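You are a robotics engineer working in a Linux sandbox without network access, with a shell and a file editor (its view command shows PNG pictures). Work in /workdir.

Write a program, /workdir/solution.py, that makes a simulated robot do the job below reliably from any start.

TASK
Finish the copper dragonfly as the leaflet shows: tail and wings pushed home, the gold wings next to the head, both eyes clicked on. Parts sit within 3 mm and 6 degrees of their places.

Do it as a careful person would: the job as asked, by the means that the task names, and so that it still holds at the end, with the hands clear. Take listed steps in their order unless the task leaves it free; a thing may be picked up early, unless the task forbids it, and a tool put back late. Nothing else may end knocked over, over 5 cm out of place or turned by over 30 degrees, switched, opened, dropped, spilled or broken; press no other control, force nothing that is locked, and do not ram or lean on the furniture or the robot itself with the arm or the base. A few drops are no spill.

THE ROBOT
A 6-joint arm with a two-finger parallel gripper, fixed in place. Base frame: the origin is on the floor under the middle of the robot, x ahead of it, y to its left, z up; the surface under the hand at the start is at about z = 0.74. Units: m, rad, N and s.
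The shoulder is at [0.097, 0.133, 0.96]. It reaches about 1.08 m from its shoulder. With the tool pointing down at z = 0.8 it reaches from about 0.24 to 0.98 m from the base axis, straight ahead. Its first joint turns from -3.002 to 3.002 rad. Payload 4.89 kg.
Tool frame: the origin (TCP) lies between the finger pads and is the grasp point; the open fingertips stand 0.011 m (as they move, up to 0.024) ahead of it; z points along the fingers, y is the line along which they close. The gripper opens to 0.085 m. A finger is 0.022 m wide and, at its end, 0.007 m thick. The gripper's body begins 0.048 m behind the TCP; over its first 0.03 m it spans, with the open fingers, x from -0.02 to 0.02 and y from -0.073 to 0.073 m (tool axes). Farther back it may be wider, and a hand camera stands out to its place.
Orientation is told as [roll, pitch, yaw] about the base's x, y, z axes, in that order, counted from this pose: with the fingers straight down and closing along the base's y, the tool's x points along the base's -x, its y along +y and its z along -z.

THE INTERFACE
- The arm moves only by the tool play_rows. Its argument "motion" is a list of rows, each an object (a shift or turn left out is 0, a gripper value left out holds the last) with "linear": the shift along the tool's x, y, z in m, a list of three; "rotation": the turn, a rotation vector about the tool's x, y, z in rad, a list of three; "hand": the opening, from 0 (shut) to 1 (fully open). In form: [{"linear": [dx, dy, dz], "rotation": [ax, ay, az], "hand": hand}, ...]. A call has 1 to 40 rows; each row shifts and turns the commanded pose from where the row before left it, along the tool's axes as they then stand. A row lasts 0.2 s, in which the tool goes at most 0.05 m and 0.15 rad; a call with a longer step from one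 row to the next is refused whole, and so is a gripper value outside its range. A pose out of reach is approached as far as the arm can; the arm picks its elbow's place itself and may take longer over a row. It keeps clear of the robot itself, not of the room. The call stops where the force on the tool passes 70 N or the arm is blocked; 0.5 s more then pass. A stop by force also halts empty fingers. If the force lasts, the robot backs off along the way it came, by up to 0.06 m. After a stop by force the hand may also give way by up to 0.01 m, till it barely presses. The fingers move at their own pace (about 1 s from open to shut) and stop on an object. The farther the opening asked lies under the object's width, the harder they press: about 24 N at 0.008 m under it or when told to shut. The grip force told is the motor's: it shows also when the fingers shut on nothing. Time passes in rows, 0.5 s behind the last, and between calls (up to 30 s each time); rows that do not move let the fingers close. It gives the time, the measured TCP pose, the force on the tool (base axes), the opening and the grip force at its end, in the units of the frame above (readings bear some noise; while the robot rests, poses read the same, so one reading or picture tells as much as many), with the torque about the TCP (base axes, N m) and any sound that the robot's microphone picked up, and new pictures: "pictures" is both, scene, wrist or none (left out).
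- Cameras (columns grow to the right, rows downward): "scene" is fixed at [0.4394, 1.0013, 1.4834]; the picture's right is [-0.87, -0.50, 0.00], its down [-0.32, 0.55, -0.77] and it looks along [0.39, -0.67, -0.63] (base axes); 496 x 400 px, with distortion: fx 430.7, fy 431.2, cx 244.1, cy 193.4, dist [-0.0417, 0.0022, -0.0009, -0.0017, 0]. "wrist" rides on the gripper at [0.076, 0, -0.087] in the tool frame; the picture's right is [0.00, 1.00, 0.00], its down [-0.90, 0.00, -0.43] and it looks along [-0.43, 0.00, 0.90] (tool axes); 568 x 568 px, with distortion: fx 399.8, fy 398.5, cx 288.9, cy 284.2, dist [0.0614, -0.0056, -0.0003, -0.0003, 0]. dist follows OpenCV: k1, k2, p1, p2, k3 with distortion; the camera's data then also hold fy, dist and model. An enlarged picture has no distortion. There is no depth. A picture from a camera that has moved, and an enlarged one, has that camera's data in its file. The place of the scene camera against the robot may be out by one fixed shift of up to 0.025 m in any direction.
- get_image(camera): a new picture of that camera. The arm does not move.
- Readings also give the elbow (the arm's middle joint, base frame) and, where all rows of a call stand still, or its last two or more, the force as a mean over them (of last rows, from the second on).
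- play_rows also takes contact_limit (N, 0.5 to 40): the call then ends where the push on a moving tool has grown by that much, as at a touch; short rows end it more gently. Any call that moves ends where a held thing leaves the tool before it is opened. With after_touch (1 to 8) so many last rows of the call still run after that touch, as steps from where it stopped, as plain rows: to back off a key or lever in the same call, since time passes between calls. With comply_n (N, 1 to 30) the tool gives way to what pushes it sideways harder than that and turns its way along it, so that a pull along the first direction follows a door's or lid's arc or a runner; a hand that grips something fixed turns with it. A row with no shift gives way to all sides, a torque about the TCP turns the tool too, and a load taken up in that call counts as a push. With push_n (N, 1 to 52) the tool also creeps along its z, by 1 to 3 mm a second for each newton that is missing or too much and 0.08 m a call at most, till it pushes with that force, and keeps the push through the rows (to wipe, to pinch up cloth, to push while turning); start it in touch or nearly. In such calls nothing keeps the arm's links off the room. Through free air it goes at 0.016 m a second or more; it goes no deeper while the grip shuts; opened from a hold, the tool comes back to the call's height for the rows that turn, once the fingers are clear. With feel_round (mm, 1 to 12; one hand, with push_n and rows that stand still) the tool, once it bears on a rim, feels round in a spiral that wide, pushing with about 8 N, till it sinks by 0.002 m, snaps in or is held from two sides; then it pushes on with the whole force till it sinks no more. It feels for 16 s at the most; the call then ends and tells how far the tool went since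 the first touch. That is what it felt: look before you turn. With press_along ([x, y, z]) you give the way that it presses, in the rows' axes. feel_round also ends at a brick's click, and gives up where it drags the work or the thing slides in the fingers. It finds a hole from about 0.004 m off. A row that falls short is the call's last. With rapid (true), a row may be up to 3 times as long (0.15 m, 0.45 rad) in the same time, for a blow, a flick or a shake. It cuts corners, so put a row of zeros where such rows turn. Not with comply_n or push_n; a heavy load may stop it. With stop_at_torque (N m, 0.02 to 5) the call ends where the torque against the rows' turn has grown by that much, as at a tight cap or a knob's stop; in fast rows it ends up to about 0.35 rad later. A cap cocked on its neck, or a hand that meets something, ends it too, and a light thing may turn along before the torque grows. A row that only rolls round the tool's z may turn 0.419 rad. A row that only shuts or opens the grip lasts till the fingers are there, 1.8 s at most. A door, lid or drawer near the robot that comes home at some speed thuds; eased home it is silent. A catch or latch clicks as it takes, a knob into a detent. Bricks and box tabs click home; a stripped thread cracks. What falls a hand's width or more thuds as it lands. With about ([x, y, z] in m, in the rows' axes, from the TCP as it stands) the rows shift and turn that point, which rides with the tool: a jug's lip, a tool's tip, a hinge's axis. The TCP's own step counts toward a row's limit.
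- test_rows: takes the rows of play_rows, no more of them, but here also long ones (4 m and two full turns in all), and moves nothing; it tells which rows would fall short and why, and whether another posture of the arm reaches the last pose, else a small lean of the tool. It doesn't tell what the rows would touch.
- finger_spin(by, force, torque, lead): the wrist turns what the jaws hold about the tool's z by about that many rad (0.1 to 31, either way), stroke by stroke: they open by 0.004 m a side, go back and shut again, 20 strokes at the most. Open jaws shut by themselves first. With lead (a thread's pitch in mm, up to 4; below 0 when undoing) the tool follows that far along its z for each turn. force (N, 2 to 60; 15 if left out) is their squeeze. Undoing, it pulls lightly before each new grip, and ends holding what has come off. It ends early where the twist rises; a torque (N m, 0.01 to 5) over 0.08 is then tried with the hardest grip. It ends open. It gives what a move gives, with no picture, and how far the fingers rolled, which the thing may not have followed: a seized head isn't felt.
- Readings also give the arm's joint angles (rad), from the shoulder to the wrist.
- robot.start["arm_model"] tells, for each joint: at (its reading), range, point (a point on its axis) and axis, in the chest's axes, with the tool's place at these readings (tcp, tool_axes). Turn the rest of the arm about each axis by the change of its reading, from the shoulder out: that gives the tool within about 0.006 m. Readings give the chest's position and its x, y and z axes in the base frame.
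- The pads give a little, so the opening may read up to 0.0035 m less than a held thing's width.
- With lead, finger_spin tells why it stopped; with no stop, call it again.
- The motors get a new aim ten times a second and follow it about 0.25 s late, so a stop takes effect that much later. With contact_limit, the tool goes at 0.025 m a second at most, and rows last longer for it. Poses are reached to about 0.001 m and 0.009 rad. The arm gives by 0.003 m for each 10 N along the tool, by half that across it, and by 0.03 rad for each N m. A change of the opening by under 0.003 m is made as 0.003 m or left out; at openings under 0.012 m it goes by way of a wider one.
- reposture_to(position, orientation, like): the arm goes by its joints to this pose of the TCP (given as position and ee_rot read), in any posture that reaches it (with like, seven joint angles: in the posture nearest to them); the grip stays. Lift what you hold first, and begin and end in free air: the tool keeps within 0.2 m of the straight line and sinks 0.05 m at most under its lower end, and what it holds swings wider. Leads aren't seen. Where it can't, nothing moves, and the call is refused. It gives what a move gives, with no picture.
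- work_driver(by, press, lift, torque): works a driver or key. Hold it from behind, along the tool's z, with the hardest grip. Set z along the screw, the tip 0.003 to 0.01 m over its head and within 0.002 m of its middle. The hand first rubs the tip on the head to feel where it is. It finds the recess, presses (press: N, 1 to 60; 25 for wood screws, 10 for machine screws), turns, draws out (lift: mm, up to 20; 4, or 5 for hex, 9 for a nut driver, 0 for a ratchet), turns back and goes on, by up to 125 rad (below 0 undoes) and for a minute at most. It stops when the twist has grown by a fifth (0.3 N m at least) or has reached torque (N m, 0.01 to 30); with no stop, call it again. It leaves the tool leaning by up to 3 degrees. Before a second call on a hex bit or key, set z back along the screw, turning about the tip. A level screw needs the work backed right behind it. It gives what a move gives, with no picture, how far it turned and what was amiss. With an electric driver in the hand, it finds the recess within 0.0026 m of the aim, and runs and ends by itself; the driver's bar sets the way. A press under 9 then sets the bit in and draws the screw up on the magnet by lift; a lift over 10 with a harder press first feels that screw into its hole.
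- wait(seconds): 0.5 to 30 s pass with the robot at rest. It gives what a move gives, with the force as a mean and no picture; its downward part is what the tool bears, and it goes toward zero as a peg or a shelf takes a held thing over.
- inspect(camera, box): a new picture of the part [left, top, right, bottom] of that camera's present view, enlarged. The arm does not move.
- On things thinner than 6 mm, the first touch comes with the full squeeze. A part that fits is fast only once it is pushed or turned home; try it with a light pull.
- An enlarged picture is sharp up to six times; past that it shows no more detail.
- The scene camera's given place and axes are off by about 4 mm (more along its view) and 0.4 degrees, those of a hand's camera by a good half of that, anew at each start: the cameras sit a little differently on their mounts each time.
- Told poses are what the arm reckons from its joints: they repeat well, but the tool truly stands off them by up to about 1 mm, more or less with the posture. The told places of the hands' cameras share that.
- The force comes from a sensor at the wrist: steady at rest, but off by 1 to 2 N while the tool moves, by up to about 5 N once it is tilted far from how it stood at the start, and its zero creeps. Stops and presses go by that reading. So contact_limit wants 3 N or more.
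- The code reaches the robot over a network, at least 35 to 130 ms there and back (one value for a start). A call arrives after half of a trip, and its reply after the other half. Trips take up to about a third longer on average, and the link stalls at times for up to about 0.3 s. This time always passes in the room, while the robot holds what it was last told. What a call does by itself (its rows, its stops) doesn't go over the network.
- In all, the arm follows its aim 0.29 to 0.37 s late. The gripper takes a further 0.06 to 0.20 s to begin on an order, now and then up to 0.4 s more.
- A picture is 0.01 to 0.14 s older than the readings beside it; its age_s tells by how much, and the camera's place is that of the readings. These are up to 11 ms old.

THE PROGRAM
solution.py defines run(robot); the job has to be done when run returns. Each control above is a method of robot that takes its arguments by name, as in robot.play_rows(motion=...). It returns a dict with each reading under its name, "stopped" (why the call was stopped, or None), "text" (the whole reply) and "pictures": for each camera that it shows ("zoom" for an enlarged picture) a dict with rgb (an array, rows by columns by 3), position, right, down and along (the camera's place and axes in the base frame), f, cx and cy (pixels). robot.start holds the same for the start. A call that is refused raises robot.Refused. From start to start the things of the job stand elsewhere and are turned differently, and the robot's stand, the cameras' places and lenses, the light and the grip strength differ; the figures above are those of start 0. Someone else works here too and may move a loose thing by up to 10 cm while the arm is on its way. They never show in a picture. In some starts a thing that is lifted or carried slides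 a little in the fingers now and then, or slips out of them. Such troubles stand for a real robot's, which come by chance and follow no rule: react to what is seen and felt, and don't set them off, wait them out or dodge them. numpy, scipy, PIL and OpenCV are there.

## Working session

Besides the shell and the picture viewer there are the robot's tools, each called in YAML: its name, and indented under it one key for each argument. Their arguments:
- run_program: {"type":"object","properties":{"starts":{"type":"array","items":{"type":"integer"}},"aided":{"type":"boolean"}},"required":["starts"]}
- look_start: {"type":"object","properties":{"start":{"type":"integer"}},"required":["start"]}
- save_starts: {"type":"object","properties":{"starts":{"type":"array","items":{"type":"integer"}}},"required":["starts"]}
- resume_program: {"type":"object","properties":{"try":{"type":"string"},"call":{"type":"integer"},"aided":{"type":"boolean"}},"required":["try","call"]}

Start 0 reads:
time: 0.0
position: [0.6261, -0.0185, 1.0864]
ee_rot: [0.0, 0.0, 0.0]
wrist_force: [0.0, 0.0, 0.0]
wrist_torque: [0.0, 0.0, 0.0]
finger_gap: 0.0852
grasp_force: 0.1
joint angles: [-0.271, 0.147, 0.0, 1.559, 1.703, 1.571, -0.272]
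elbow: [0.121, -0.0101, 1.3798]
chest position: [-0.0002, -0.0001, 0.96]
chest axes: [[1.0, 0.0, 0.0], [0.0, 1.0, 0.0], [0.0, 0.0, 1.0]]
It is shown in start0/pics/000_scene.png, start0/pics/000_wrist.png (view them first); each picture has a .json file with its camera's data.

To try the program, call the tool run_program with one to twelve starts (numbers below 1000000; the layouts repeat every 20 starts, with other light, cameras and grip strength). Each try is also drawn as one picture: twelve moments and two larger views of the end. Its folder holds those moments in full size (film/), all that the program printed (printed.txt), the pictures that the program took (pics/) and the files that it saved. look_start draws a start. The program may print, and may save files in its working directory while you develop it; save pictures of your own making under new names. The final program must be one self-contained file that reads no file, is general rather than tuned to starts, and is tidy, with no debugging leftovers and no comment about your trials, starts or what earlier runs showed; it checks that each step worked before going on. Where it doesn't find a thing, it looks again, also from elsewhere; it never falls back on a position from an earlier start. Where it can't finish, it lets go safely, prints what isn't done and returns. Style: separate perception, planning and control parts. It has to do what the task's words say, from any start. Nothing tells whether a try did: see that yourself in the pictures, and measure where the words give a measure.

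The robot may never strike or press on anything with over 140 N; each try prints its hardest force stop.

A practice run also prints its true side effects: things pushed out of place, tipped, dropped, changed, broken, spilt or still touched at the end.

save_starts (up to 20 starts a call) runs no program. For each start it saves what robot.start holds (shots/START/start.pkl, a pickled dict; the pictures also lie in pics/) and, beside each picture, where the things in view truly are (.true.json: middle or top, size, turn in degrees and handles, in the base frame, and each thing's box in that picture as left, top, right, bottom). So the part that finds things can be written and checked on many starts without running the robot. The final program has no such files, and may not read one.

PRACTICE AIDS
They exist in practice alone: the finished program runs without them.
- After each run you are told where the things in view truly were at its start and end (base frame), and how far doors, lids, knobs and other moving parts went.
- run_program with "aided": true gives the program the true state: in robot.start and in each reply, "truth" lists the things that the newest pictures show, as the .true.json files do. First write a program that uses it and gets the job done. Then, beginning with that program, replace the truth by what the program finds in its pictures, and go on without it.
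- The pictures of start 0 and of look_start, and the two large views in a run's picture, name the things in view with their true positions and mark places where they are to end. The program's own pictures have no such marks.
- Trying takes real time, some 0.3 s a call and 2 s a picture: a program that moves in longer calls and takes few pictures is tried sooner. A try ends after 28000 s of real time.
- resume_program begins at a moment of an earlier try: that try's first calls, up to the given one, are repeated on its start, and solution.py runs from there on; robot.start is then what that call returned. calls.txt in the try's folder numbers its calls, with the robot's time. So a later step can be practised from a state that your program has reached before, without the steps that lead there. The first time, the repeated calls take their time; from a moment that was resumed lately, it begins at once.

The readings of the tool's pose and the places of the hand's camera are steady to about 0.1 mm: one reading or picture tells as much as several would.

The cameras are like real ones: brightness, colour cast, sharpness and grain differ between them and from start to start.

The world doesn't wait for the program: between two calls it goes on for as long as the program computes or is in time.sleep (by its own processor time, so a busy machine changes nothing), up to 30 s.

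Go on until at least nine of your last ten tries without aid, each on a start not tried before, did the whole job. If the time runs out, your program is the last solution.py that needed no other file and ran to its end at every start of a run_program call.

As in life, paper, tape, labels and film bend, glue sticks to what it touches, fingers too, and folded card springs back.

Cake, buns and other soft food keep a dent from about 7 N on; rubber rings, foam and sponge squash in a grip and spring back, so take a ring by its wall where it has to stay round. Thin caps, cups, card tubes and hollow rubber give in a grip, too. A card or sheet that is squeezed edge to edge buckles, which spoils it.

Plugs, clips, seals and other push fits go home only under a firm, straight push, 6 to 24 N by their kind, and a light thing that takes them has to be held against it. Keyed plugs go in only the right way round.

```bash
cd /workdir && ls -laR . | head -50 && cat start0/pics/*.json; nproc; free -g; python3 -c "import cv2, numpy, scipy; print(cv2.__version__, numpy.__version__, scipy.__version__)"
```

```text
.:
total 16
drwxr-xr-x  4 agent agent 4096 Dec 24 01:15 .
drwxr-xr-x 22 root  root  4096 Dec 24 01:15 ..
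drwxr-xr-x  2 agent agent 4096 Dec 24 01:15 pics
drwxr-xr-x  3 agent agent 4096 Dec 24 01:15 start0

./pics:
total 8
drwxr-xr-x 2 agent agent 4096 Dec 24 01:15 .
drwxr-xr-x 4 agent agent 4096 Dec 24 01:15 ..

./start0:
total 12
drwxr-xr-x 3 agent agent 4096 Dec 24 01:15 .
drwxr-xr-x 4 agent agent 4096 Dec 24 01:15 ..
drwxr-xr-x 2 agent agent 4096 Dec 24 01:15 pics

./start0/pics:
total 616
drwxr-xr-x 2 agent agent   4096 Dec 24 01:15 .
drwxr-xr-x 3 agent agent   4096 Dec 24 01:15 ..
-rw-r--r-- 1 agent agent    276 Jan  1  1970 000_scene.json
-rw-r--r-- 1 agent agent 279012 Jan  1  1970 000_scene.png
-rw-r--r-- 1 agent agent    273 Jan  1  1970 000_wrist.json
-rw-r--r-- 1 agent agent 331511 Jan  1  1970 000_wrist.png
{"position": [0.4394, 1.0013, 1.4834], "right": [-0.8666, -0.499, 0.0], "down": [-0.316, 0.5487, -0.774], "along": [0.3863, -0.6708, -0.6331], "f": 430.7, "cx": 244.1, "cy": 193.4, "fy": 431.2, "dist": [-0.0417, 0.0022, -0.0009, -0.0017, 0], "model": "radial", "age_s": 0.059}{"position": [0.5499, -0.0172, 1.174], "right": [-0.0004, 1.0, 0.0001], "down": [0.903, 0.0002, 0.4297], "along": [0.4297, 0.0003, -0.903], "f": 399.8, "cx": 288.9, "cy": 284.2, "fy": 398.5, "dist": [0.0614, -0.0056, -0.0003, -0.0003, 0], "model": "radial", "age_s": 0.024}2
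               total        used        free      shared  buff/cache   available
Mem:               3           0           3           0           0           3
Swap:              0           0           0
4.12.0 2.3.5 1.16.1
```

View /workdir/start0/pics/000_scene.png

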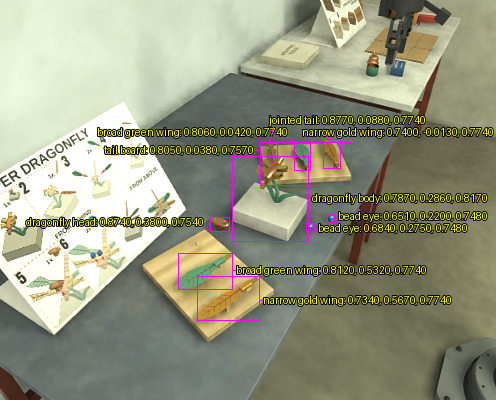

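View /workdir/start0/pics/000_wrist.png

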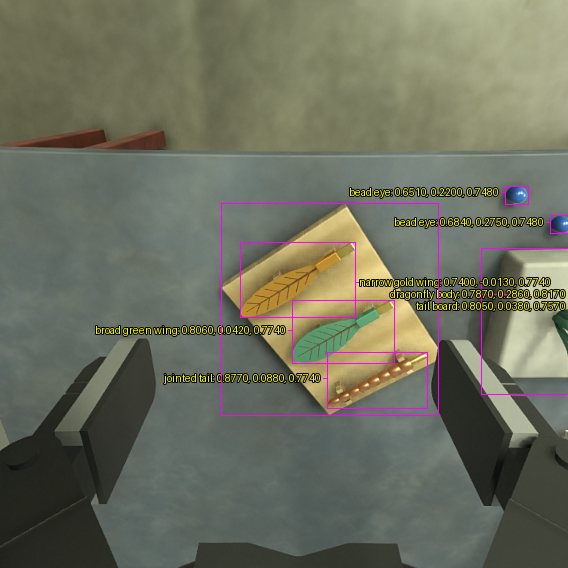

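save_starts:
  starts: [0,1,2,3,4,5,6,7,8,9,10,11,12,13,14,15,16,17,18,19]

```text
shots/0: start.pkl, pics/000_scene.true.json, pics/000_wrist.true.json
shots/1: start.pkl, pics/000_scene.true.json, pics/000_wrist.true.json
shots/2: start.pkl, pics/000_scene.true.json, pics/000_wrist.true.json
shots/3: start.pkl, pics/000_scene.true.json, pics/000_wrist.true.json
shots/4: start.pkl, pics/000_scene.true.json, pics/000_wrist.true.json
shots/5: start.pkl, pics/000_scene.true.json, pics/000_wrist.true.json
shots/6: start.pkl, pics/000_scene.true.json, pics/000_wrist.true.json
shots/7: start.pkl, pics/000_scene.true.json, pics/000_wrist.true.json
shots/8: start.pkl, pics/000_scene.true.json, pics/000_wrist.true.json
shots/9: start.pkl, pics/000_scene.true.json, pics/000_wrist.true.json
shots/10: start.pkl, pics/000_scene.true.json, pics/000_wrist.true.json
shots/11: start.pkl, pics/000_scene.true.json, pics/000_wrist.true.json
shots/12: start.pkl, pics/000_scene.true.json, pics/000_wrist.true.json
shots/13: start.pkl, pics/000_scene.true.json, pics/000_wrist.true.json
shots/14: start.pkl, pics/000_scene.true.json, pics/000_wrist.true.json
shots/15: start.pkl, pics/000_scene.true.json, pics/000_wrist.true.json
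shots/16: start.pkl, pics/000_scene.true.json, pics/000_wrist.true.json
shots/17: start.pkl, pics/000_scene.true.json, pics/000_wrist.true.json
shots/18: start.pkl, pics/000_scene.true.json, pics/000_wrist.true.json
shots/19: start.pkl, pics/000_scene.true.json, pics/000_wrist.true.json
```

look_start:
  start: 1

```text
time: 0.0
position: [0.5337, -0.3123, 1.0225]
ee_rot: [0.0, 0.002, 0.0]
wrist_force: [0.0, 0.0, 0.0]
wrist_torque: [0.0, 0.0, 0.0]
finger_gap: 0.0853
grasp_force: 0.1
joint angles: [-0.82, 0.182, 0.0, 1.682, 1.862, 1.573, -0.82]
elbow: [0.117, -0.051, 1.3782]
chest position: [-0.0001, 0.0001, 0.9601]
chest axes: [[1.0, 0.0, 0.0], [0.0, 1.0, 0.0], [0.0, 0.0, 1.0]]
pictures: runs/002_start1/pics/000_scene.png, runs/002_start1/pics/000_wrist.png
```

```bash
cd /workdir && cat shots/0/pics/000_scene.true.json; echo; cat shots/0/pics/000_wrist.true.json; echo; ls shots/0/pics; python3 -c "
import pickle
s=pickle.load(open('shots/0/start.pkl','rb'))
for k,v in s.items():
    if k=='pictures':
        for c,p in v.items():
            print(c,{a:(b if a!='rgb' else b.shape) for a,b in p.items()})
    else: print(k,v)
"
```

```text
{"time_s": 0.0, "things": [{"name": "dragonfly body", "centre": [0.787, 0.286, 0.817], "size": [0.15, 0.12, 0.155], "yaw": -178.0, "tilt": 0, "foot_top_z": [0.74, 0.895], "box": [232, 156, 308, 241]}, {"name": "narrow gold wing", "centre": [0.734, 0.567, 0.774], "size": [0.15, 0.031, 0.009], "yaw": 71.0, "tilt": 0, "foot_top_z": [0.769, 0.778], "box": [197, 276, 259, 320]}, {"name": "narrow gold wing", "centre": [0.74, -0.013, 0.774], "size": [0.15, 0.031, 0.009], "yaw": -55.0, "tilt": 0, "foot_top_z": [0.769, 0.778], "box": [323, 139, 340, 168]}, {"name": "broad green wing", "centre": [0.812, 0.532, 0.774], "size": [0.135, 0.041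, 0.009], "yaw": 71.0, "tilt": 0, "foot_top_z": [0.769, 0.778], "box": [178, 253, 232, 289]}, {"name": "broad green wing", "centre": [0.806, 0.042, 0.774], "size": [0.135, 0.041, 0.009], "yaw": -55.0, "tilt": 0, "foot_top_z": [0.769, 0.778], "box": [294, 143, 310, 170]}, {"name": "jointed tail", "centre": [0.877, 0.088, 0.774], "size": [0.14, 0.015, 0.015], "yaw": -55.0, "tilt": 0, "foot_top_z": [0.766, 0.781], "box": [269, 143, 277, 163]}, {"name": "dragonfly head", "centre": [0.874, 0.38, 0.754], "size": [0.05, 0.024, 0.029], "yaw": -180.0, "tilt": 0, "foot_top_z": [0.74, 0.769], "box": [210, 217, 229, 231]}, {"name": "bead eye", "centre": [0.684, 0.275, 0.748], "size": [0.017, 0.017, 0.016], "yaw": 151.0, "tilt": 0, "foot_top_z": [0.74, 0.756], "box": [306, 223, 314, 231]}, {"name": "bead eye", "centre": [0.651, 0.22, 0.748], "size": [0.017, 0.017, 0.016], "yaw": 22.0, "tilt": 0, "foot_top_z": [0.74, 0.756], "box": [327, 214, 334, 222]}, {"name": "tail board", "centre": [0.805, 0.038, 0.757], "size": [0.17, 0.235, 0.035], "yaw": -55.0, "tilt": 0, "foot_top_z": [0.74, 0.775], "box": [260, 142, 351, 185]}]}
{"time_s": 0.0, "things": [{"name": "dragonfly body", "centre": [0.787, 0.286, 0.817], "size": [0.15, 0.12, 0.155], "yaw": -178.0, "tilt": 0, "foot_top_z": [0.74, 0.895], "box": [481, 248, 580, 394]}, {"name": "narrow gold wing", "centre": [0.734, 0.567, 0.774], "size": [0.15, 0.031, 0.009], "yaw": 71.0, "tilt": 0, "foot_top_z": [0.769, 0.778]}, {"name": "narrow gold wing", "centre": [0.74, -0.013, 0.774], "size": [0.15, 0.031, 0.009], "yaw": -55.0, "tilt": 0, "foot_top_z": [0.769, 0.778], "box": [240, 242, 355, 317]}, {"name": "broad green wing", "centre": [0.812, 0.532, 0.774], "size": [0.135, 0.041, 0.009], "yaw": 71.0, "tilt": 0, "foot_top_z": [0.769, 0.778]}, {"name":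 "broad green wing", "centre": [0.806, 0.042, 0.774], "size": [0.135, 0.041, 0.009], "yaw": -55.0, "tilt": 0, "foot_top_z": [0.769, 0.778], "box": [292, 300, 394, 363]}, {"name": "jointed tail", "centre": [0.877, 0.088, 0.774], "size": [0.14, 0.015, 0.015], "yaw": -55.0, "tilt": 0, "foot_top_z": [0.766, 0.781], "box": [327, 352, 427, 408]}, {"name": "dragonfly head", "centre": [0.874, 0.38, 0.754], "size": [0.05, 0.024, 0.029], "yaw": -180.0, "tilt": 0, "foot_top_z": [0.74, 0.769]}, {"name": "bead eye", "centre": [0.684, 0.275, 0.748], "size": [0.017, 0.017, 0.016], "yaw": 151.0, "tilt": 0, "foot_top_z": [0.74, 0.756], "box": [550, 215, 573, 233]}, {"name": "bead eye", "centre": [0.651, 0.22, 0.748], "size": [0.017, 0.017, 0.016], "yaw": 22.0, "tilt": 0, "foot_top_z": [0.74, 0.756], "box": [505, 186, 528, 204]}, {"name": "tail board", "centre": [0.805, 0.038, 0.757], "size": [0.17, 0.235, 0.035], "yaw": -55.0, "tilt": 0, "foot_top_z": [0.74, 0.775], "box": [221, 203, 438, 415]}]}
000_scene.json
000_scene.png
000_scene.true.json
000_wrist.json
000_wrist.png
000_wrist.true.json
stopped None
text time: 0.0
position: [0.6261, -0.0185, 1.0864]
ee_rot: [0.0, 0.0, 0.0]
wrist_force: [0.0, 0.0, 0.0]
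wrist_torque: [0.0, 0.0, 0.0]
finger_gap: 0.0852
grasp_force: 0.1
joint angles: [-0.271, 0.147, 0.0, 1.559, 1.703, 1.571, -0.272]
elbow: [0.121, -0.0101, 1.3798]
chest position: [-0.0002, -0.0001, 0.96]
chest axes: [[1.0, 0.0, 0.0], [0.0, 1.0, 0.0], [0.0, 0.0, 1.0]]
time 0.0
position [0.6261, -0.0185, 1.0864]
ee_rot [0.0, 0.0, 0.0]
wrist_force [0.0, 0.0, 0.0]
wrist_torque [0.0, 0.0, 0.0]
finger_gap 0.0852
grasp_force 0.1
joint angles [-0.271, 0.147, 0.0, 1.559, 1.703, 1.571, -0.272]
elbow [0.121, -0.0101, 1.3798]
chest position [-0.0002, -0.0001, 0.96]
chest axes [[1.0, 0.0, 0.0], [0.0, 1.0, 0.0], [0.0, 0.0, 1.0]]
scene {'position': array([0.4394, 1.0013, 1.4834]), 'right': array([-0.8666, -0.499 ,  0.    ]), 'down': array([-0.316 ,  0.5487, -0.774 ]), 'along': array([ 0.3863, -0.6708, -0.6331]), 'f': 430.7, 'cx': 244.1, 'cy': 193.4, 'fy': 431.2, 'dist': array([-0.0417,  0.0022, -0.0009, -0.0017,  0.    ]), 'model': 'radial', 'age_s': 0.059, 'rgb': (400, 496, 3)}
wrist {'position': array([ 0.5499, -0.0172,  1.174 ]), 'right': array([-4.e-04,  1.e+00,  1.e-04]), 'down': array([9.030e-01, 2.000e-04, 4.297e-01]), 'along': array([ 4.297e-01,  3.000e-04, -9.030e-01]), 'f': 399.8, 'cx': 288.9, 'cy': 284.2, 'fy': 398.5, 'dist': array([ 0.0614, -0.0056, -0.0003, -0.0003,  0.    ]), 'model': 'radial', 'age_s': 0.024, 'rgb': (568, 568, 3)}
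arm_model {'at': [-0.27105, 0.14591, 0.0, 1.55806, 1.70344, 1.57097, -0.2714], 'range': [[-2.96706, 2.96706], [-1.65806, 1.95477], [0.0, 0.0], [0.03491, 2.86234], [-1.15192, 4.76475], [-2.96706, 2.96706], [-3.05433, 3.05433]], 'point': [[0.06, 0.0, 0.0], [0.097, 0.133, 0.0], [0.097, 0.133, 0.0], [0.1214, -0.0098, 0.4205], [0.4957, -0.1138, 0.3685], [0.5297, 0.0085, 0.3685], [0.626, -0.0182, 0.2684]], 'axis': [[0.0, 0.0, 1.0], [0.2678, 0.9635, 0.0], [0.0, 0.0, 0.0], [0.2678, 0.9635, 0.0], [-0.2678, -0.9635, 0.0], [-0.9635, 0.2678, 0.0004], [-0.0005, -0.0001, -1.0]], 'slides': [False, False, False, False, False, False, False], 'tcp': [0.626, -0.0183, 0.1264], 'tool_axes': [[-1.0, -0.0004, 0.0005], [-0.0004, 1.0, -0.0001], [-0.0005, -0.0001, -1.0]]}
```

View /workdir/runs/002_start1/pics/000_scene.png

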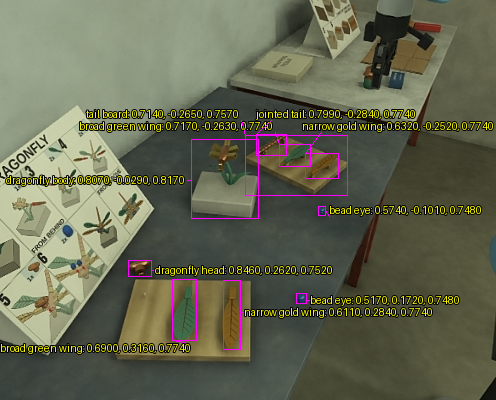

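View /workdir/runs/002_start1/pics/000_wrist.png

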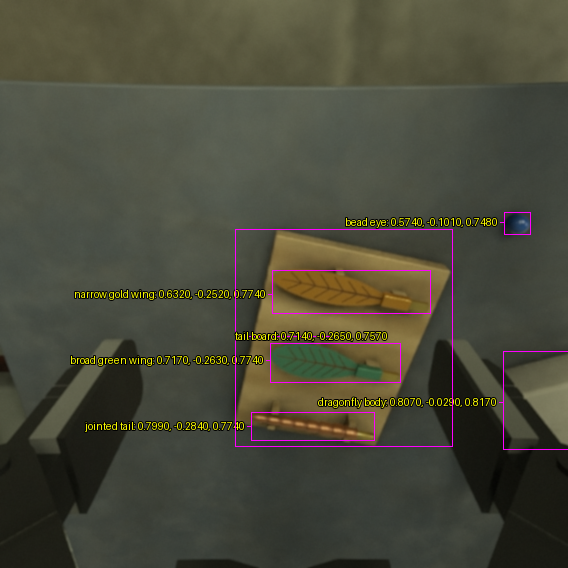

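```bash
cd /workdir && python3 -c "
import json,pickle
for i in range(20):
    s=pickle.load(open(f'shots/{i}/start.pkl','rb'))
    print('==',i,s['position'],s['ee_rot'],s['chest position'],s['pictures']['scene']['position'],s['pictures']['scene']['along'], s['pictures']['scene']['rgb'].shape, s['pictures']['wrist']['rgb'].shape, s['pictures']['wrist']['f'])
    seen=[]
    for c in ['scene','wrist']:
      for t in json.load(open(f'shots/{i}/pics/000_{c}.true.json'))['things']:
        k=(t['name'],tuple(t['centre']))
        if k in seen: continue
        seen.append(k)
        print('  ',t['name'],t['centre'],t['size'],t['yaw'],t['tilt'],{k:v for k,v in t.items() if k not in('name','centre','size','yaw','tilt','box','foot_top_z')} or '')
"
python3 -c "
import cv2,numpy as np
ims=[cv2.resize(cv2.imread(f'/workdir/shots/{i}/pics/000_scene.png'),(496,400)) for i in range(20)]
cv2.imwrite('/workdir/pics/m_scene.png',np.vstack([np.hstack(ims[r*4:r*4+4]) for r in range(5)]))
"
```

```text
== 0 [0.6261, -0.0185, 1.0864] [0.0, 0.0, 0.0] [-0.0002, -0.0001, 0.96] [0.4394 1.0013 1.4834] [ 0.3863 -0.6708 -0.6331] (400, 496, 3) (568, 568, 3) 399.8
   dragonfly body [0.787, 0.286, 0.817] [0.15, 0.12, 0.155] -178.0 0 
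   narrow gold wing [0.734, 0.567, 0.774] [0.15, 0.031, 0.009] 71.0 0 
   narrow gold wing [0.74, -0.013, 0.774] [0.15, 0.031, 0.009] -55.0 0 
   broad green wing [0.812, 0.532, 0.774] [0.135, 0.041, 0.009] 71.0 0 
   broad green wing [0.806, 0.042, 0.774] [0.135, 0.041, 0.009] -55.0 0 
   jointed tail [0.877, 0.088, 0.774] [0.14, 0.015, 0.015] -55.0 0 
   dragonfly head [0.874, 0.38, 0.754] [0.05, 0.024, 0.029] -180.0 0 
   bead eye [0.684, 0.275, 0.748] [0.017, 0.017, 0.016] 151.0 0 
   bead eye [0.651, 0.22, 0.748] [0.017, 0.017, 0.016] 22.0 0 
   tail board [0.805, 0.038, 0.757] [0.17, 0.235, 0.035] -55.0 0 
== 1 [0.5337, -0.3123, 1.0225] [0.0, 0.002, 0.0] [-0.0001, 0.0001, 0.9601] [0.3643 0.7178 1.4479] [ 0.3695 -0.6936 -0.6183] (400, 496, 3) (568, 568, 3) 399.8
   dragonfly body [0.807, -0.029, 0.817] [0.15, 0.12, 0.155] -160.0 0 
   narrow gold wing [0.611, 0.284, 0.774] [0.15, 0.031, 0.009] 117.0 0 
   narrow gold wing [0.632, -0.252, 0.774] [0.15, 0.031, 0.009] -102.0 0 
   broad green wing [0.69, 0.316, 0.774] [0.135, 0.041, 0.009] 117.0 0 
   broad green wing [0.717, -0.263, 0.774] [0.135, 0.041, 0.009] -102.0 0 
   jointed tail [0.799, -0.284, 0.774] [0.14, 0.015, 0.015] -102.0 0 
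   dragonfly head [0.846, 0.262, 0.752] [0.05, 0.024, 0.029] -136.0 87 
   bead eye [0.517, 0.172, 0.748] [0.017, 0.017, 0.016] 165.0 0 
   bead eye [0.574, -0.101, 0.748] [0.017, 0.017, 0.016] 65.0 0 
   tail board [0.714, -0.265, 0.757] [0.17, 0.235, 0.035] -102.0 0 
== 2 [0.3168, 0.3262, 1.1079] [0.0, 0.0, 0.0] [-0.0001, 0.0, 0.96] [0.1593 0.7486 1.5865] [ 0.5631 -0.3989 -0.7238] (400, 496, 3) (568, 568, 3) 399.8
   dragonfly body [0.693, 0.253, 0.817] [0.15, 0.12, 0.155] -10.0 0 
   narrow gold wing [0.554, 0.491, 0.774] [0.15, 0.031, 0.009] 106.0 0 
   narrow gold wing [0.666, 0.003, 0.774] [0.15, 0.031, 0.009] -72.0 0 
   broad green wing [0.638, 0.507, 0.774] [0.135, 0.041, 0.009] 106.0 0 
   broad green wing [0.745, 0.036, 0.774] [0.135, 0.041, 0.009] -72.0 0 
   jointed tail [0.826, 0.06, 0.774] [0.14, 0.015, 0.015] -72.0 0 
   dragonfly head [0.729, 0.363, 0.752] [0.05, 0.024, 0.029] 11.0 87 
   bead eye [0.487, 0.285, 0.748] [0.017, 0.017, 0.016] -7.0 0 
   bead eye [0.529, 0.307, 0.748] [0.017, 0.017, 0.016] 158.0 0 
== 3 [0.5538, -0.2014, 1.037] [0.0, 0.0, -0.002] [-0.0001, 0.0, 0.96] [0.3882 0.8959 1.465 ] [ 0.3596 -0.6745 -0.6448] (400, 496, 3) (568, 568, 3) 399.8
   dragonfly body [0.708, 0.15, 0.817] [0.15, 0.12, 0.155] 101.0 0 
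   narrow gold wing [0.536, 0.449, 0.774] [0.15, 0.031, 0.009] 78.0 0 
   narrow gold wing [0.708, -0.101, 0.774] [0.15, 0.031, 0.009] -81.0 0 
   broad green wing [0.617, 0.425, 0.774] [0.135, 0.041, 0.009] 78.0 0 
   broad green wing [0.791, -0.08, 0.774] [0.135, 0.041, 0.009] -81.0 0 
   jointed tail [0.875, -0.07, 0.774] [0.14, 0.015, 0.015] -81.0 0 
   dragonfly head [0.693, 0.37, 0.772] [0.05, 0.024, 0.029] -102.0 0 
   bead eye [0.584, 0.208, 0.748] [0.017, 0.017, 0.016] -76.0 0 
   bead eye [0.568, 0.137, 0.748] [0.017, 0.017, 0.016] 37.0 0 
   tail board [0.789, -0.083, 0.757] [0.17, 0.235, 0.035] -81.0 0 
== 4 [0.5622, -0.158, 1.0044] [0.0, 0.0, 0.0] [-0.0002, -0.0001, 0.9599] [0.2979 0.6266 1.5649] [ 0.404  -0.5615 -0.7221] (400, 496, 3) (568, 568, 3) 399.8
   dragonfly body [0.756, -0.017, 0.817] [0.15, 0.12, 0.155] -107.0 0 
   narrow gold wing [0.522, 0.256, 0.774] [0.15, 0.031, 0.009] 93.0 0 
   narrow gold wing [0.651, -0.217, 0.774] [0.15, 0.031, 0.009] -96.0 0 
   broad green wing [0.607, 0.252, 0.774] [0.135, 0.041, 0.009] 93.0 0 
   broad green wing [0.736, -0.219, 0.774] [0.135, 0.041, 0.009] -96.0 0 
   jointed tail [0.821, -0.23, 0.774] [0.14, 0.015, 0.015] -96.0 0 
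   dragonfly head [0.701, 0.235, 0.772] [0.05, 0.024, 0.029] -78.0 0 
   bead eye [0.624, -0.066, 0.748] [0.017, 0.017, 0.016] 16.0 0 
   bead eye [0.569, -0.068, 0.748] [0.017, 0.017, 0.016] 30.0 0 
   tail board [0.734, -0.221, 0.757] [0.17, 0.235, 0.035] -96.0 0 
== 5 [0.6277, 0.0181, 1.0128] [0.0, 0.0, 0.0] [-0.0, 0.0002, 0.9601] [0.4319 0.808  1.444 ] [ 0.3782 -0.6691 -0.6397] (400, 496, 3) (568, 568, 3) 399.8
   dragonfly body [0.823, 0.071, 0.817] [0.15, 0.12, 0.155] -14.0 0 
   narrow gold wing [0.595, 0.397, 0.774] [0.15, 0.031, 0.009] 112.0 0 
   narrow gold wing [0.763, -0.196, 0.774] [0.15, 0.031, 0.009] -75.0 0 
   broad green wing [0.677, 0.421, 0.774] [0.135, 0.041, 0.009] 112.0 0 
   broad green wing [0.843, -0.166, 0.774] [0.135, 0.041, 0.009] -75.0 0 
   jointed tail [0.926, -0.147, 0.774] [0.14, 0.015, 0.015] -75.0 0 
   dragonfly head [0.885, 0.306, 0.754] [0.05, 0.024, 0.029] 94.0 0 
   bead eye [0.639, 0.122, 0.748] [0.017, 0.017, 0.016] 62.0 0 
   bead eye [0.623, -0.024, 0.748] [0.017, 0.017, 0.016] 63.0 0 
   tail board [0.842, -0.17, 0.757] [0.17, 0.235, 0.035] -75.0 0 
== 6 [0.5179, 0.34, 1.1039] [0.0, -0.002, 0.0] [-0.0001, -0.0, 0.96] [ 0.2585 -0.2467  1.5933] [ 0.4702  0.4179 -0.7773] (400, 496, 3) (568, 568, 3) 399.8
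   dragonfly body [0.843, 0.141, 0.817] [0.15, 0.12, 0.155] -3.0 0 
   narrow gold wing [0.608, 0.349, 0.774] [0.15, 0.031, 0.009] 82.0 0 
   narrow gold wing [0.68, -0.079, 0.774] [0.15, 0.031, 0.009] -102.0 0 
   broad green wing [0.691, 0.33, 0.774] [0.135, 0.041, 0.009] 82.0 0 
   broad green wing [0.765, -0.089, 0.774] [0.135, 0.041, 0.009] -102.0 0 
   jointed tail [0.848, -0.109, 0.774] [0.14, 0.015, 0.015] -102.0 0 
   dragonfly head [0.796, 0.294, 0.772] [0.05, 0.024, 0.029] 131.0 0 
   bead eye [0.685, 0.154, 0.748] [0.017, 0.017, 0.016] 113.0 0 
   bead eye [0.608, 0.139, 0.748] [0.017, 0.017, 0.016] 16.0 0 
   head board [0.689, 0.333, 0.756] [0.17, 0.235, 0.033] -98.0 0 
== 7 [0.5901, -0.2228, 1.099] [0.0, 0.0, 0.0] [-0.0001, 0.0001, 0.96] [0.4932 0.7994 1.7233] [ 0.312  -0.4811 -0.8193] (400, 496, 3) (568, 568, 3) 399.8
   dragonfly body [0.878, 0.198, 0.817] [0.15, 0.12, 0.155] -157.0 0 
   narrow gold wing [0.686, 0.455, 0.774] [0.15, 0.031, 0.009] 95.0 0 
   narrow gold wing [0.729, -0.013, 0.774] [0.15, 0.031, 0.009] -98.0 0 
   broad green wing [0.771, 0.456, 0.774] [0.135, 0.041, 0.009] 95.0 0 
   broad green wing [0.814, -0.017, 0.774] [0.135, 0.041, 0.009] -98.0 0 
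   jointed tail [0.898, -0.032, 0.774] [0.14, 0.015, 0.015] -98.0 0 
   dragonfly head [0.906, 0.366, 0.754] [0.05, 0.024, 0.029] 81.0 0 
   bead eye [0.605, 0.209, 0.748] [0.017, 0.017, 0.016] -135.0 0 
   bead eye [0.726, 0.141, 0.748] [0.017, 0.017, 0.016] -99.0 0 
== 8 [0.4792, 0.2295, 1.0704] [0.0, 0.0, 0.0] [0.0001, 0.0001, 0.9599] [-0.1555  0.7598  1.5963] [ 0.6601 -0.4584 -0.5951] (400, 496, 3) (568, 568, 3) 399.8
   dragonfly body [0.718, 0.137, 0.817] [0.15, 0.12, 0.155] 98.0 0 
   narrow gold wing [0.497, 0.43, 0.774] [0.15, 0.031, 0.009] 89.0 0 
   narrow gold wing [0.685, -0.088, 0.774] [0.15, 0.031, 0.009] -104.0 0 
   broad green wing [0.581, 0.421, 0.774] [0.135, 0.041, 0.009] 89.0 0 
   broad green wing [0.769, -0.102, 0.774] [0.135, 0.041, 0.009] -104.0 0 
   jointed tail [0.851, -0.125, 0.774] [0.14, 0.015, 0.015] -104.0 0 
   dragonfly head [0.756, 0.27, 0.754] [0.05, 0.024, 0.029] -12.0 0 
   bead eye [0.588, 0.114, 0.748] [0.017, 0.017, 0.016] -9.0 0 
   bead eye [0.493, 0.073, 0.748] [0.017, 0.017, 0.016] -151.0 0 
   head board [0.579, 0.423, 0.756] [0.17, 0.235, 0.033] -91.0 0 
== 9 [0.5224, 0.2021, 1.0153] [0.002, 0.0, 0.0] [-0.0, 0.0, 0.96] [0.5456 0.91   1.4883] [ 0.3323 -0.6879 -0.6453] (400, 496, 3) (568, 568, 3) 399.8
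   dragonfly body [0.843, 0.142, 0.817] [0.15, 0.12, 0.155] -158.0 0 
   narrow gold wing [0.726, 0.37, 0.774] [0.15, 0.031, 0.009] 116.0 0 
   narrow gold wing [0.721, -0.101, 0.774] [0.15, 0.031, 0.009] -104.0 0 
   broad green wing [0.806, 0.4, 0.774] [0.135, 0.041, 0.009] 116.0 0 
   broad green wing [0.806, -0.114, 0.774] [0.135, 0.041, 0.009] -104.0 0 
   jointed tail [0.888, -0.136, 0.774] [0.14, 0.015, 0.015] -104.0 0 
   dragonfly head [0.903, 0.327, 0.754] [0.05, 0.024, 0.029] 63.0 0 
   bead eye [0.7, 0.037, 0.748] [0.017, 0.017, 0.016] 103.0 0 
   bead eye [0.634, 0.169, 0.748] [0.017, 0.017, 0.016] -31.0 0 
   head board [0.802, 0.401, 0.756] [0.17, 0.235, 0.033] -64.0 0 
== 10 [0.6352, 0.1066, 1.0484] [0.002, 0.0, -0.004] [0.0, -0.0001, 0.96] [0.3125 0.6269 1.6265] [ 0.4385 -0.4643 -0.7695] (400, 496, 3) (568, 568, 3) 399.8
   dragonfly body [0.827, 0.177, 0.817] [0.15, 0.12, 0.155] 5.0 0 
   narrow gold wing [0.706, 0.368, 0.774] [0.15, 0.031, 0.009] 121.0 0 
   narrow gold wing [0.666, -0.139, 0.774] [0.15, 0.031, 0.009] -55.0 0 
   broad green wing [0.783, 0.406, 0.774] [0.135, 0.041, 0.009] 121.0 0 
   broad green wing [0.732, -0.084, 0.774] [0.135, 0.041, 0.009] -55.0 0 
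   jointed tail [0.803, -0.037, 0.774] [0.14, 0.015, 0.015] -55.0 0 
   dragonfly head [0.884, 0.379, 0.772] [0.05, 0.024, 0.029] 172.0 0 
   bead eye [0.661, 0.205, 0.748] [0.017, 0.017, 0.016] -135.0 0 
   bead eye [0.603, 0.222, 0.748] [0.017, 0.017, 0.016] -163.0 0 
   tail board [0.731, -0.088, 0.757] [0.17, 0.235, 0.035] -55.0 0 
   head board [0.779, 0.407, 0.756] [0.17, 0.235, 0.033] -59.0 0 
== 11 [0.3089, 0.3176, 1.057] [0.0, 0.0, 0.002] [-0.0002, 0.0001, 0.9601] [0.094  0.8525 1.4075] [ 0.6089 -0.5979 -0.5214] (400, 496, 3) (568, 568, 3) 399.8
   dragonfly body [0.707, 0.182, 0.817] [0.15, 0.12, 0.155] -114.0 0 
   narrow gold wing [0.643, 0.466, 0.774] [0.15, 0.031, 0.009] 89.0 0 
   narrow gold wing [0.666, -0.128, 0.774] [0.15, 0.031, 0.009] -65.0 0 
   broad green wing [0.728, 0.457, 0.774] [0.135, 0.041, 0.009] 89.0 0 
   broad green wing [0.74, -0.085, 0.774] [0.135, 0.041, 0.009] -65.0 0 
   jointed tail [0.818, -0.051, 0.774] [0.14, 0.015, 0.015] -65.0 0 
   dragonfly head [0.857, 0.407, 0.754] [0.05, 0.024, 0.029] 108.0 0 
   bead eye [0.686, 0.304, 0.748] [0.017, 0.017, 0.016] 38.0 0 
   bead eye [0.588, 0.189, 0.748] [0.017, 0.017, 0.016] 29.0 0 
== 12 [0.477, 0.2565, 1.0483] [0.0, 0.0, 0.0] [0.0, 0.0001, 0.9601] [ 0.3041 -0.3161  1.5399] [ 0.3634  0.5687 -0.7379] (400, 496, 3) (568, 568, 3) 399.8
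   dragonfly body [0.658, 0.241, 0.817] [0.15, 0.12, 0.155] 142.0 0 
   narrow gold wing [0.602, 0.463, 0.774] [0.15, 0.031, 0.009] 100.0 0 
   narrow gold wing [0.549, -0.002, 0.774] [0.15, 0.031, 0.009] -108.0 0 
   broad green wing [0.687, 0.471, 0.774] [0.135, 0.041, 0.009] 100.0 0 
   broad green wing [0.632, -0.021, 0.774] [0.135, 0.041, 0.009] -108.0 0 
   jointed tail [0.712, -0.049, 0.774] [0.14, 0.015, 0.015] -108.0 0 
   dragonfly head [0.796, 0.477, 0.772] [0.05, 0.024, 0.029] 61.0 0 
   bead eye [0.515, 0.343, 0.748] [0.017, 0.017, 0.016] -130.0 0 
   bead eye [0.521, 0.158, 0.748] [0.017, 0.017, 0.016] 79.0 0 
   head board [0.685, 0.473, 0.756] [0.17, 0.235, 0.033] -80.0 0 
   tail board [0.629, -0.022, 0.757] [0.17, 0.235, 0.035] -108.0 0 
== 13 [0.6105, 0.0262, 1.1065] [0.0, 0.0, 0.0] [-0.0001, -0.0001, 0.9601] [-0.0953  0.8462  1.5163] [ 0.5959 -0.5838 -0.5515] (400, 496, 3) (568, 568, 3) 399.8
   dragonfly body [0.6, 0.14, 0.817] [0.15, 0.12, 0.155] -86.0 0 
   narrow gold wing [0.476, 0.375, 0.774] [0.15, 0.031, 0.009] 83.0 0 
   narrow gold wing [0.68, -0.129, 0.774] [0.15, 0.031, 0.009] -74.0 0 
   broad green wing [0.56, 0.358, 0.774] [0.135, 0.041, 0.009] 83.0 0 
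   broad green wing [0.759, -0.098, 0.774] [0.135, 0.041, 0.009] -74.0 0 
   jointed tail [0.842, -0.078, 0.774] [0.14, 0.015, 0.015] -74.0 0 
   dragonfly head [0.649, 0.272, 0.772] [0.05, 0.024, 0.029] -84.0 0 
   bead eye [0.501, 0.228, 0.748] [0.017, 0.017, 0.016] 110.0 0 
   bead eye [0.567, -0.03, 0.748] [0.017, 0.017, 0.016] 123.0 0 
   tail board [0.758, -0.102, 0.757] [0.17, 0.235, 0.035] -74.0 0 
== 14 [0.5784, 0.2669, 1.0486] [0.0, 0.0, 0.0] [0.0001, -0.0, 0.96] [ 0.4455 -0.6393  1.2537] [ 0.1147  0.8735 -0.4731] (400, 496, 3) (568, 568, 3) 399.8
   dragonfly body [0.781, 0.137, 0.817] [0.15, 0.12, 0.155] 14.0 0 
   narrow gold wing [0.608, 0.391, 0.774] [0.15, 0.031, 0.009] 104.0 0 
   narrow gold wing [0.584, -0.134, 0.774] [0.15, 0.031, 0.009] -75.0 0 
   broad green wing [0.692, 0.404, 0.774] [0.135, 0.041, 0.009] 104.0 0 
   broad green wing [0.665, -0.105, 0.774] [0.135, 0.041, 0.009] -75.0 0 
   jointed tail [0.748, -0.086, 0.774] [0.14, 0.015, 0.015] -75.0 0 
   dragonfly head [0.754, 0.313, 0.754] [0.05, 0.024, 0.029] 42.0 0 
   bead eye [0.644, 0.112, 0.748] [0.017, 0.017, 0.016] -146.0 0 
   bead eye [0.561, 0.25, 0.748] [0.017, 0.017, 0.016] 168.0 0 
   head board [0.689, 0.406, 0.756] [0.17, 0.235, 0.033] -76.0 0 
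== 15 [0.5712, 0.0484, 1.0804] [0.0, 0.0, 0.0] [0.0001, 0.0002, 0.9601] [ 0.5116 -0.6411  1.2691] [ 0.2826  0.8276 -0.4849] (400, 496, 3) (568, 568, 3) 399.8
   dragonfly body [0.913, 0.111, 0.817] [0.15, 0.12, 0.155] -162.0 0 
   narrow gold wing [0.747, 0.4, 0.774] [0.15, 0.031, 0.009] 97.0 0 
   narrow gold wing [0.775, -0.176, 0.774] [0.15, 0.031, 0.009] -57.0 0 
   broad green wing [0.832, 0.403, 0.774] [0.135, 0.041, 0.009] 97.0 0 
   broad green wing [0.842, -0.123, 0.774] [0.135, 0.041, 0.009] -57.0 0 
   jointed tail [0.914, -0.078, 0.774] [0.14, 0.015, 0.015] -57.0 0 
   dragonfly head [0.976, 0.356, 0.752] [0.05, 0.024, 0.029] 105.0 87 
   bead eye [0.791, 0.149, 0.748] [0.017, 0.017, 0.016] 68.0 0 
   bead eye [0.701, 0.129, 0.748] [0.017, 0.017, 0.016] -72.0 0 
== 16 [0.5547, -0.1901, 1.0617] [0.0, 0.0, 0.0] [0.0, 0.0001, 0.96] [0.1219 0.9476 1.8786] [ 0.3991 -0.5299 -0.7482] (400, 496, 3) (568, 568, 3) 399.8
   dragonfly body [0.633, 0.311, 0.817] [0.15, 0.12, 0.155] 87.0 0 
   narrow gold wing [0.589, 0.517, 0.774] [0.15, 0.031, 0.009] 106.0 0 
   narrow gold wing [0.57, -0.057, 0.774] [0.15, 0.031, 0.009] -94.0 0 
   broad green wing [0.673, 0.533, 0.774] [0.135, 0.041, 0.009] 106.0 0 
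   broad green wing [0.655, -0.056, 0.774] [0.135, 0.041, 0.009] -94.0 0 
   jointed tail [0.739, -0.065, 0.774] [0.14, 0.015, 0.015] -94.0 0 
   dragonfly head [0.787, 0.353, 0.754] [0.05, 0.024, 0.029] 38.0 0 
   bead eye [0.488, 0.227, 0.748] [0.017, 0.017, 0.016] 16.0 0 
   bead eye [0.624, 0.106, 0.748] [0.017, 0.017, 0.016] 15.0 0 
   tail board [0.652, -0.059, 0.757] [0.17, 0.235, 0.035] -94.0 0 
== 17 [0.4654, 0.3385, 1.0828] [0.0, 0.0, 0.0] [-0.0001, 0.0, 0.96] [ 0.3332 -0.5043  1.5479] [ 0.4417  0.5187 -0.732 ] (400, 496, 3) (568, 568, 3) 399.8
   dragonfly body [0.9, -0.022, 0.817] [0.15, 0.12, 0.155] -99.0 0 
   narrow gold wing [0.623, 0.242, 0.774] [0.15, 0.031, 0.009] 91.0 0 
   narrow gold wing [0.664, -0.251, 0.774] [0.15, 0.031, 0.009] -105.0 0 
   broad green wing [0.708, 0.236, 0.774] [0.135, 0.041, 0.009] 91.0 0 
   broad green wing [0.748, -0.266, 0.774] [0.135, 0.041, 0.009] -105.0 0 
   jointed tail [0.829, -0.29, 0.774] [0.14, 0.015, 0.015] -105.0 0 
   dragonfly head [0.76, 0.132, 0.752] [0.05, 0.024, 0.029] 167.0 87 
   bead eye [0.66, -0.007, 0.748] [0.017, 0.017, 0.016] 17.0 0 
   bead eye [0.654, 0.094, 0.748] [0.017, 0.017, 0.016] 38.0 0 
   head board [0.705, 0.239, 0.756] [0.17, 0.235, 0.033] -89.0 0 
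== 18 [0.3961, -0.1887, 1.0923] [0.0, 0.005, -0.004] [0.0, 0.0002, 0.9601] [0.4319 0.763  1.6195] [ 0.3863 -0.5563 -0.7357] (400, 496, 3) (568, 568, 3) 399.8
   dragonfly body [0.96, 0.085, 0.817] [0.15, 0.12, 0.155] -142.0 0 
   narrow gold wing [0.725, 0.447, 0.774] [0.15, 0.031, 0.009] 65.0 0 
   narrow gold wing [0.774, -0.137, 0.774] [0.15, 0.031, 0.009] -102.0 0 
   broad green wing [0.799, 0.405, 0.774] [0.135, 0.041, 0.009] 65.0 0 
   broad green wing [0.859, -0.147, 0.774] [0.135, 0.041, 0.009] -102.0 0 
   jointed tail [0.942, -0.166, 0.774] [0.14, 0.015, 0.015] -102.0 0 
   dragonfly head [0.791, 0.301, 0.754] [0.05, 0.024, 0.029] -18.0 0 
   bead eye [0.808, 0.117, 0.748] [0.017, 0.017, 0.016] 36.0 0 
   bead eye [0.726, 0.082, 0.748] [0.017, 0.017, 0.016] 30.0 0 
== 19 [0.3952, 0.4612, 1.0983] [0.0, 0.0, 0.0] [0.0001, -0.0001, 0.9599] [0.3196 0.6806 1.6324] [ 0.509  -0.372  -0.7762] (400, 496, 3) (568, 568, 3) 399.8
   dragonfly body [0.954, 0.17, 0.817] [0.15, 0.12, 0.155] 14.0 0 
   narrow gold wing [0.658, 0.481, 0.774] [0.15, 0.031, 0.009] 60.0 0 
   narrow gold wing [0.705, -0.07, 0.774] [0.15, 0.031, 0.009] -101.0 0 
   broad green wing [0.728, 0.432, 0.774] [0.135, 0.041, 0.009] 60.0 0 
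   broad green wing [0.789, -0.08, 0.774] [0.135, 0.041, 0.009] -101.0 0 
   jointed tail [0.872, -0.099, 0.774] [0.14, 0.015, 0.015] -101.0 0 
   dragonfly head [0.923, 0.326, 0.754] [0.05, 0.024, 0.029] 95.0 0 
   bead eye [0.655, 0.213, 0.748] [0.017, 0.017, 0.016] 31.0 0 
   bead eye [0.613, 0.238, 0.748] [0.017, 0.017, 0.016] -111.0 0 
```

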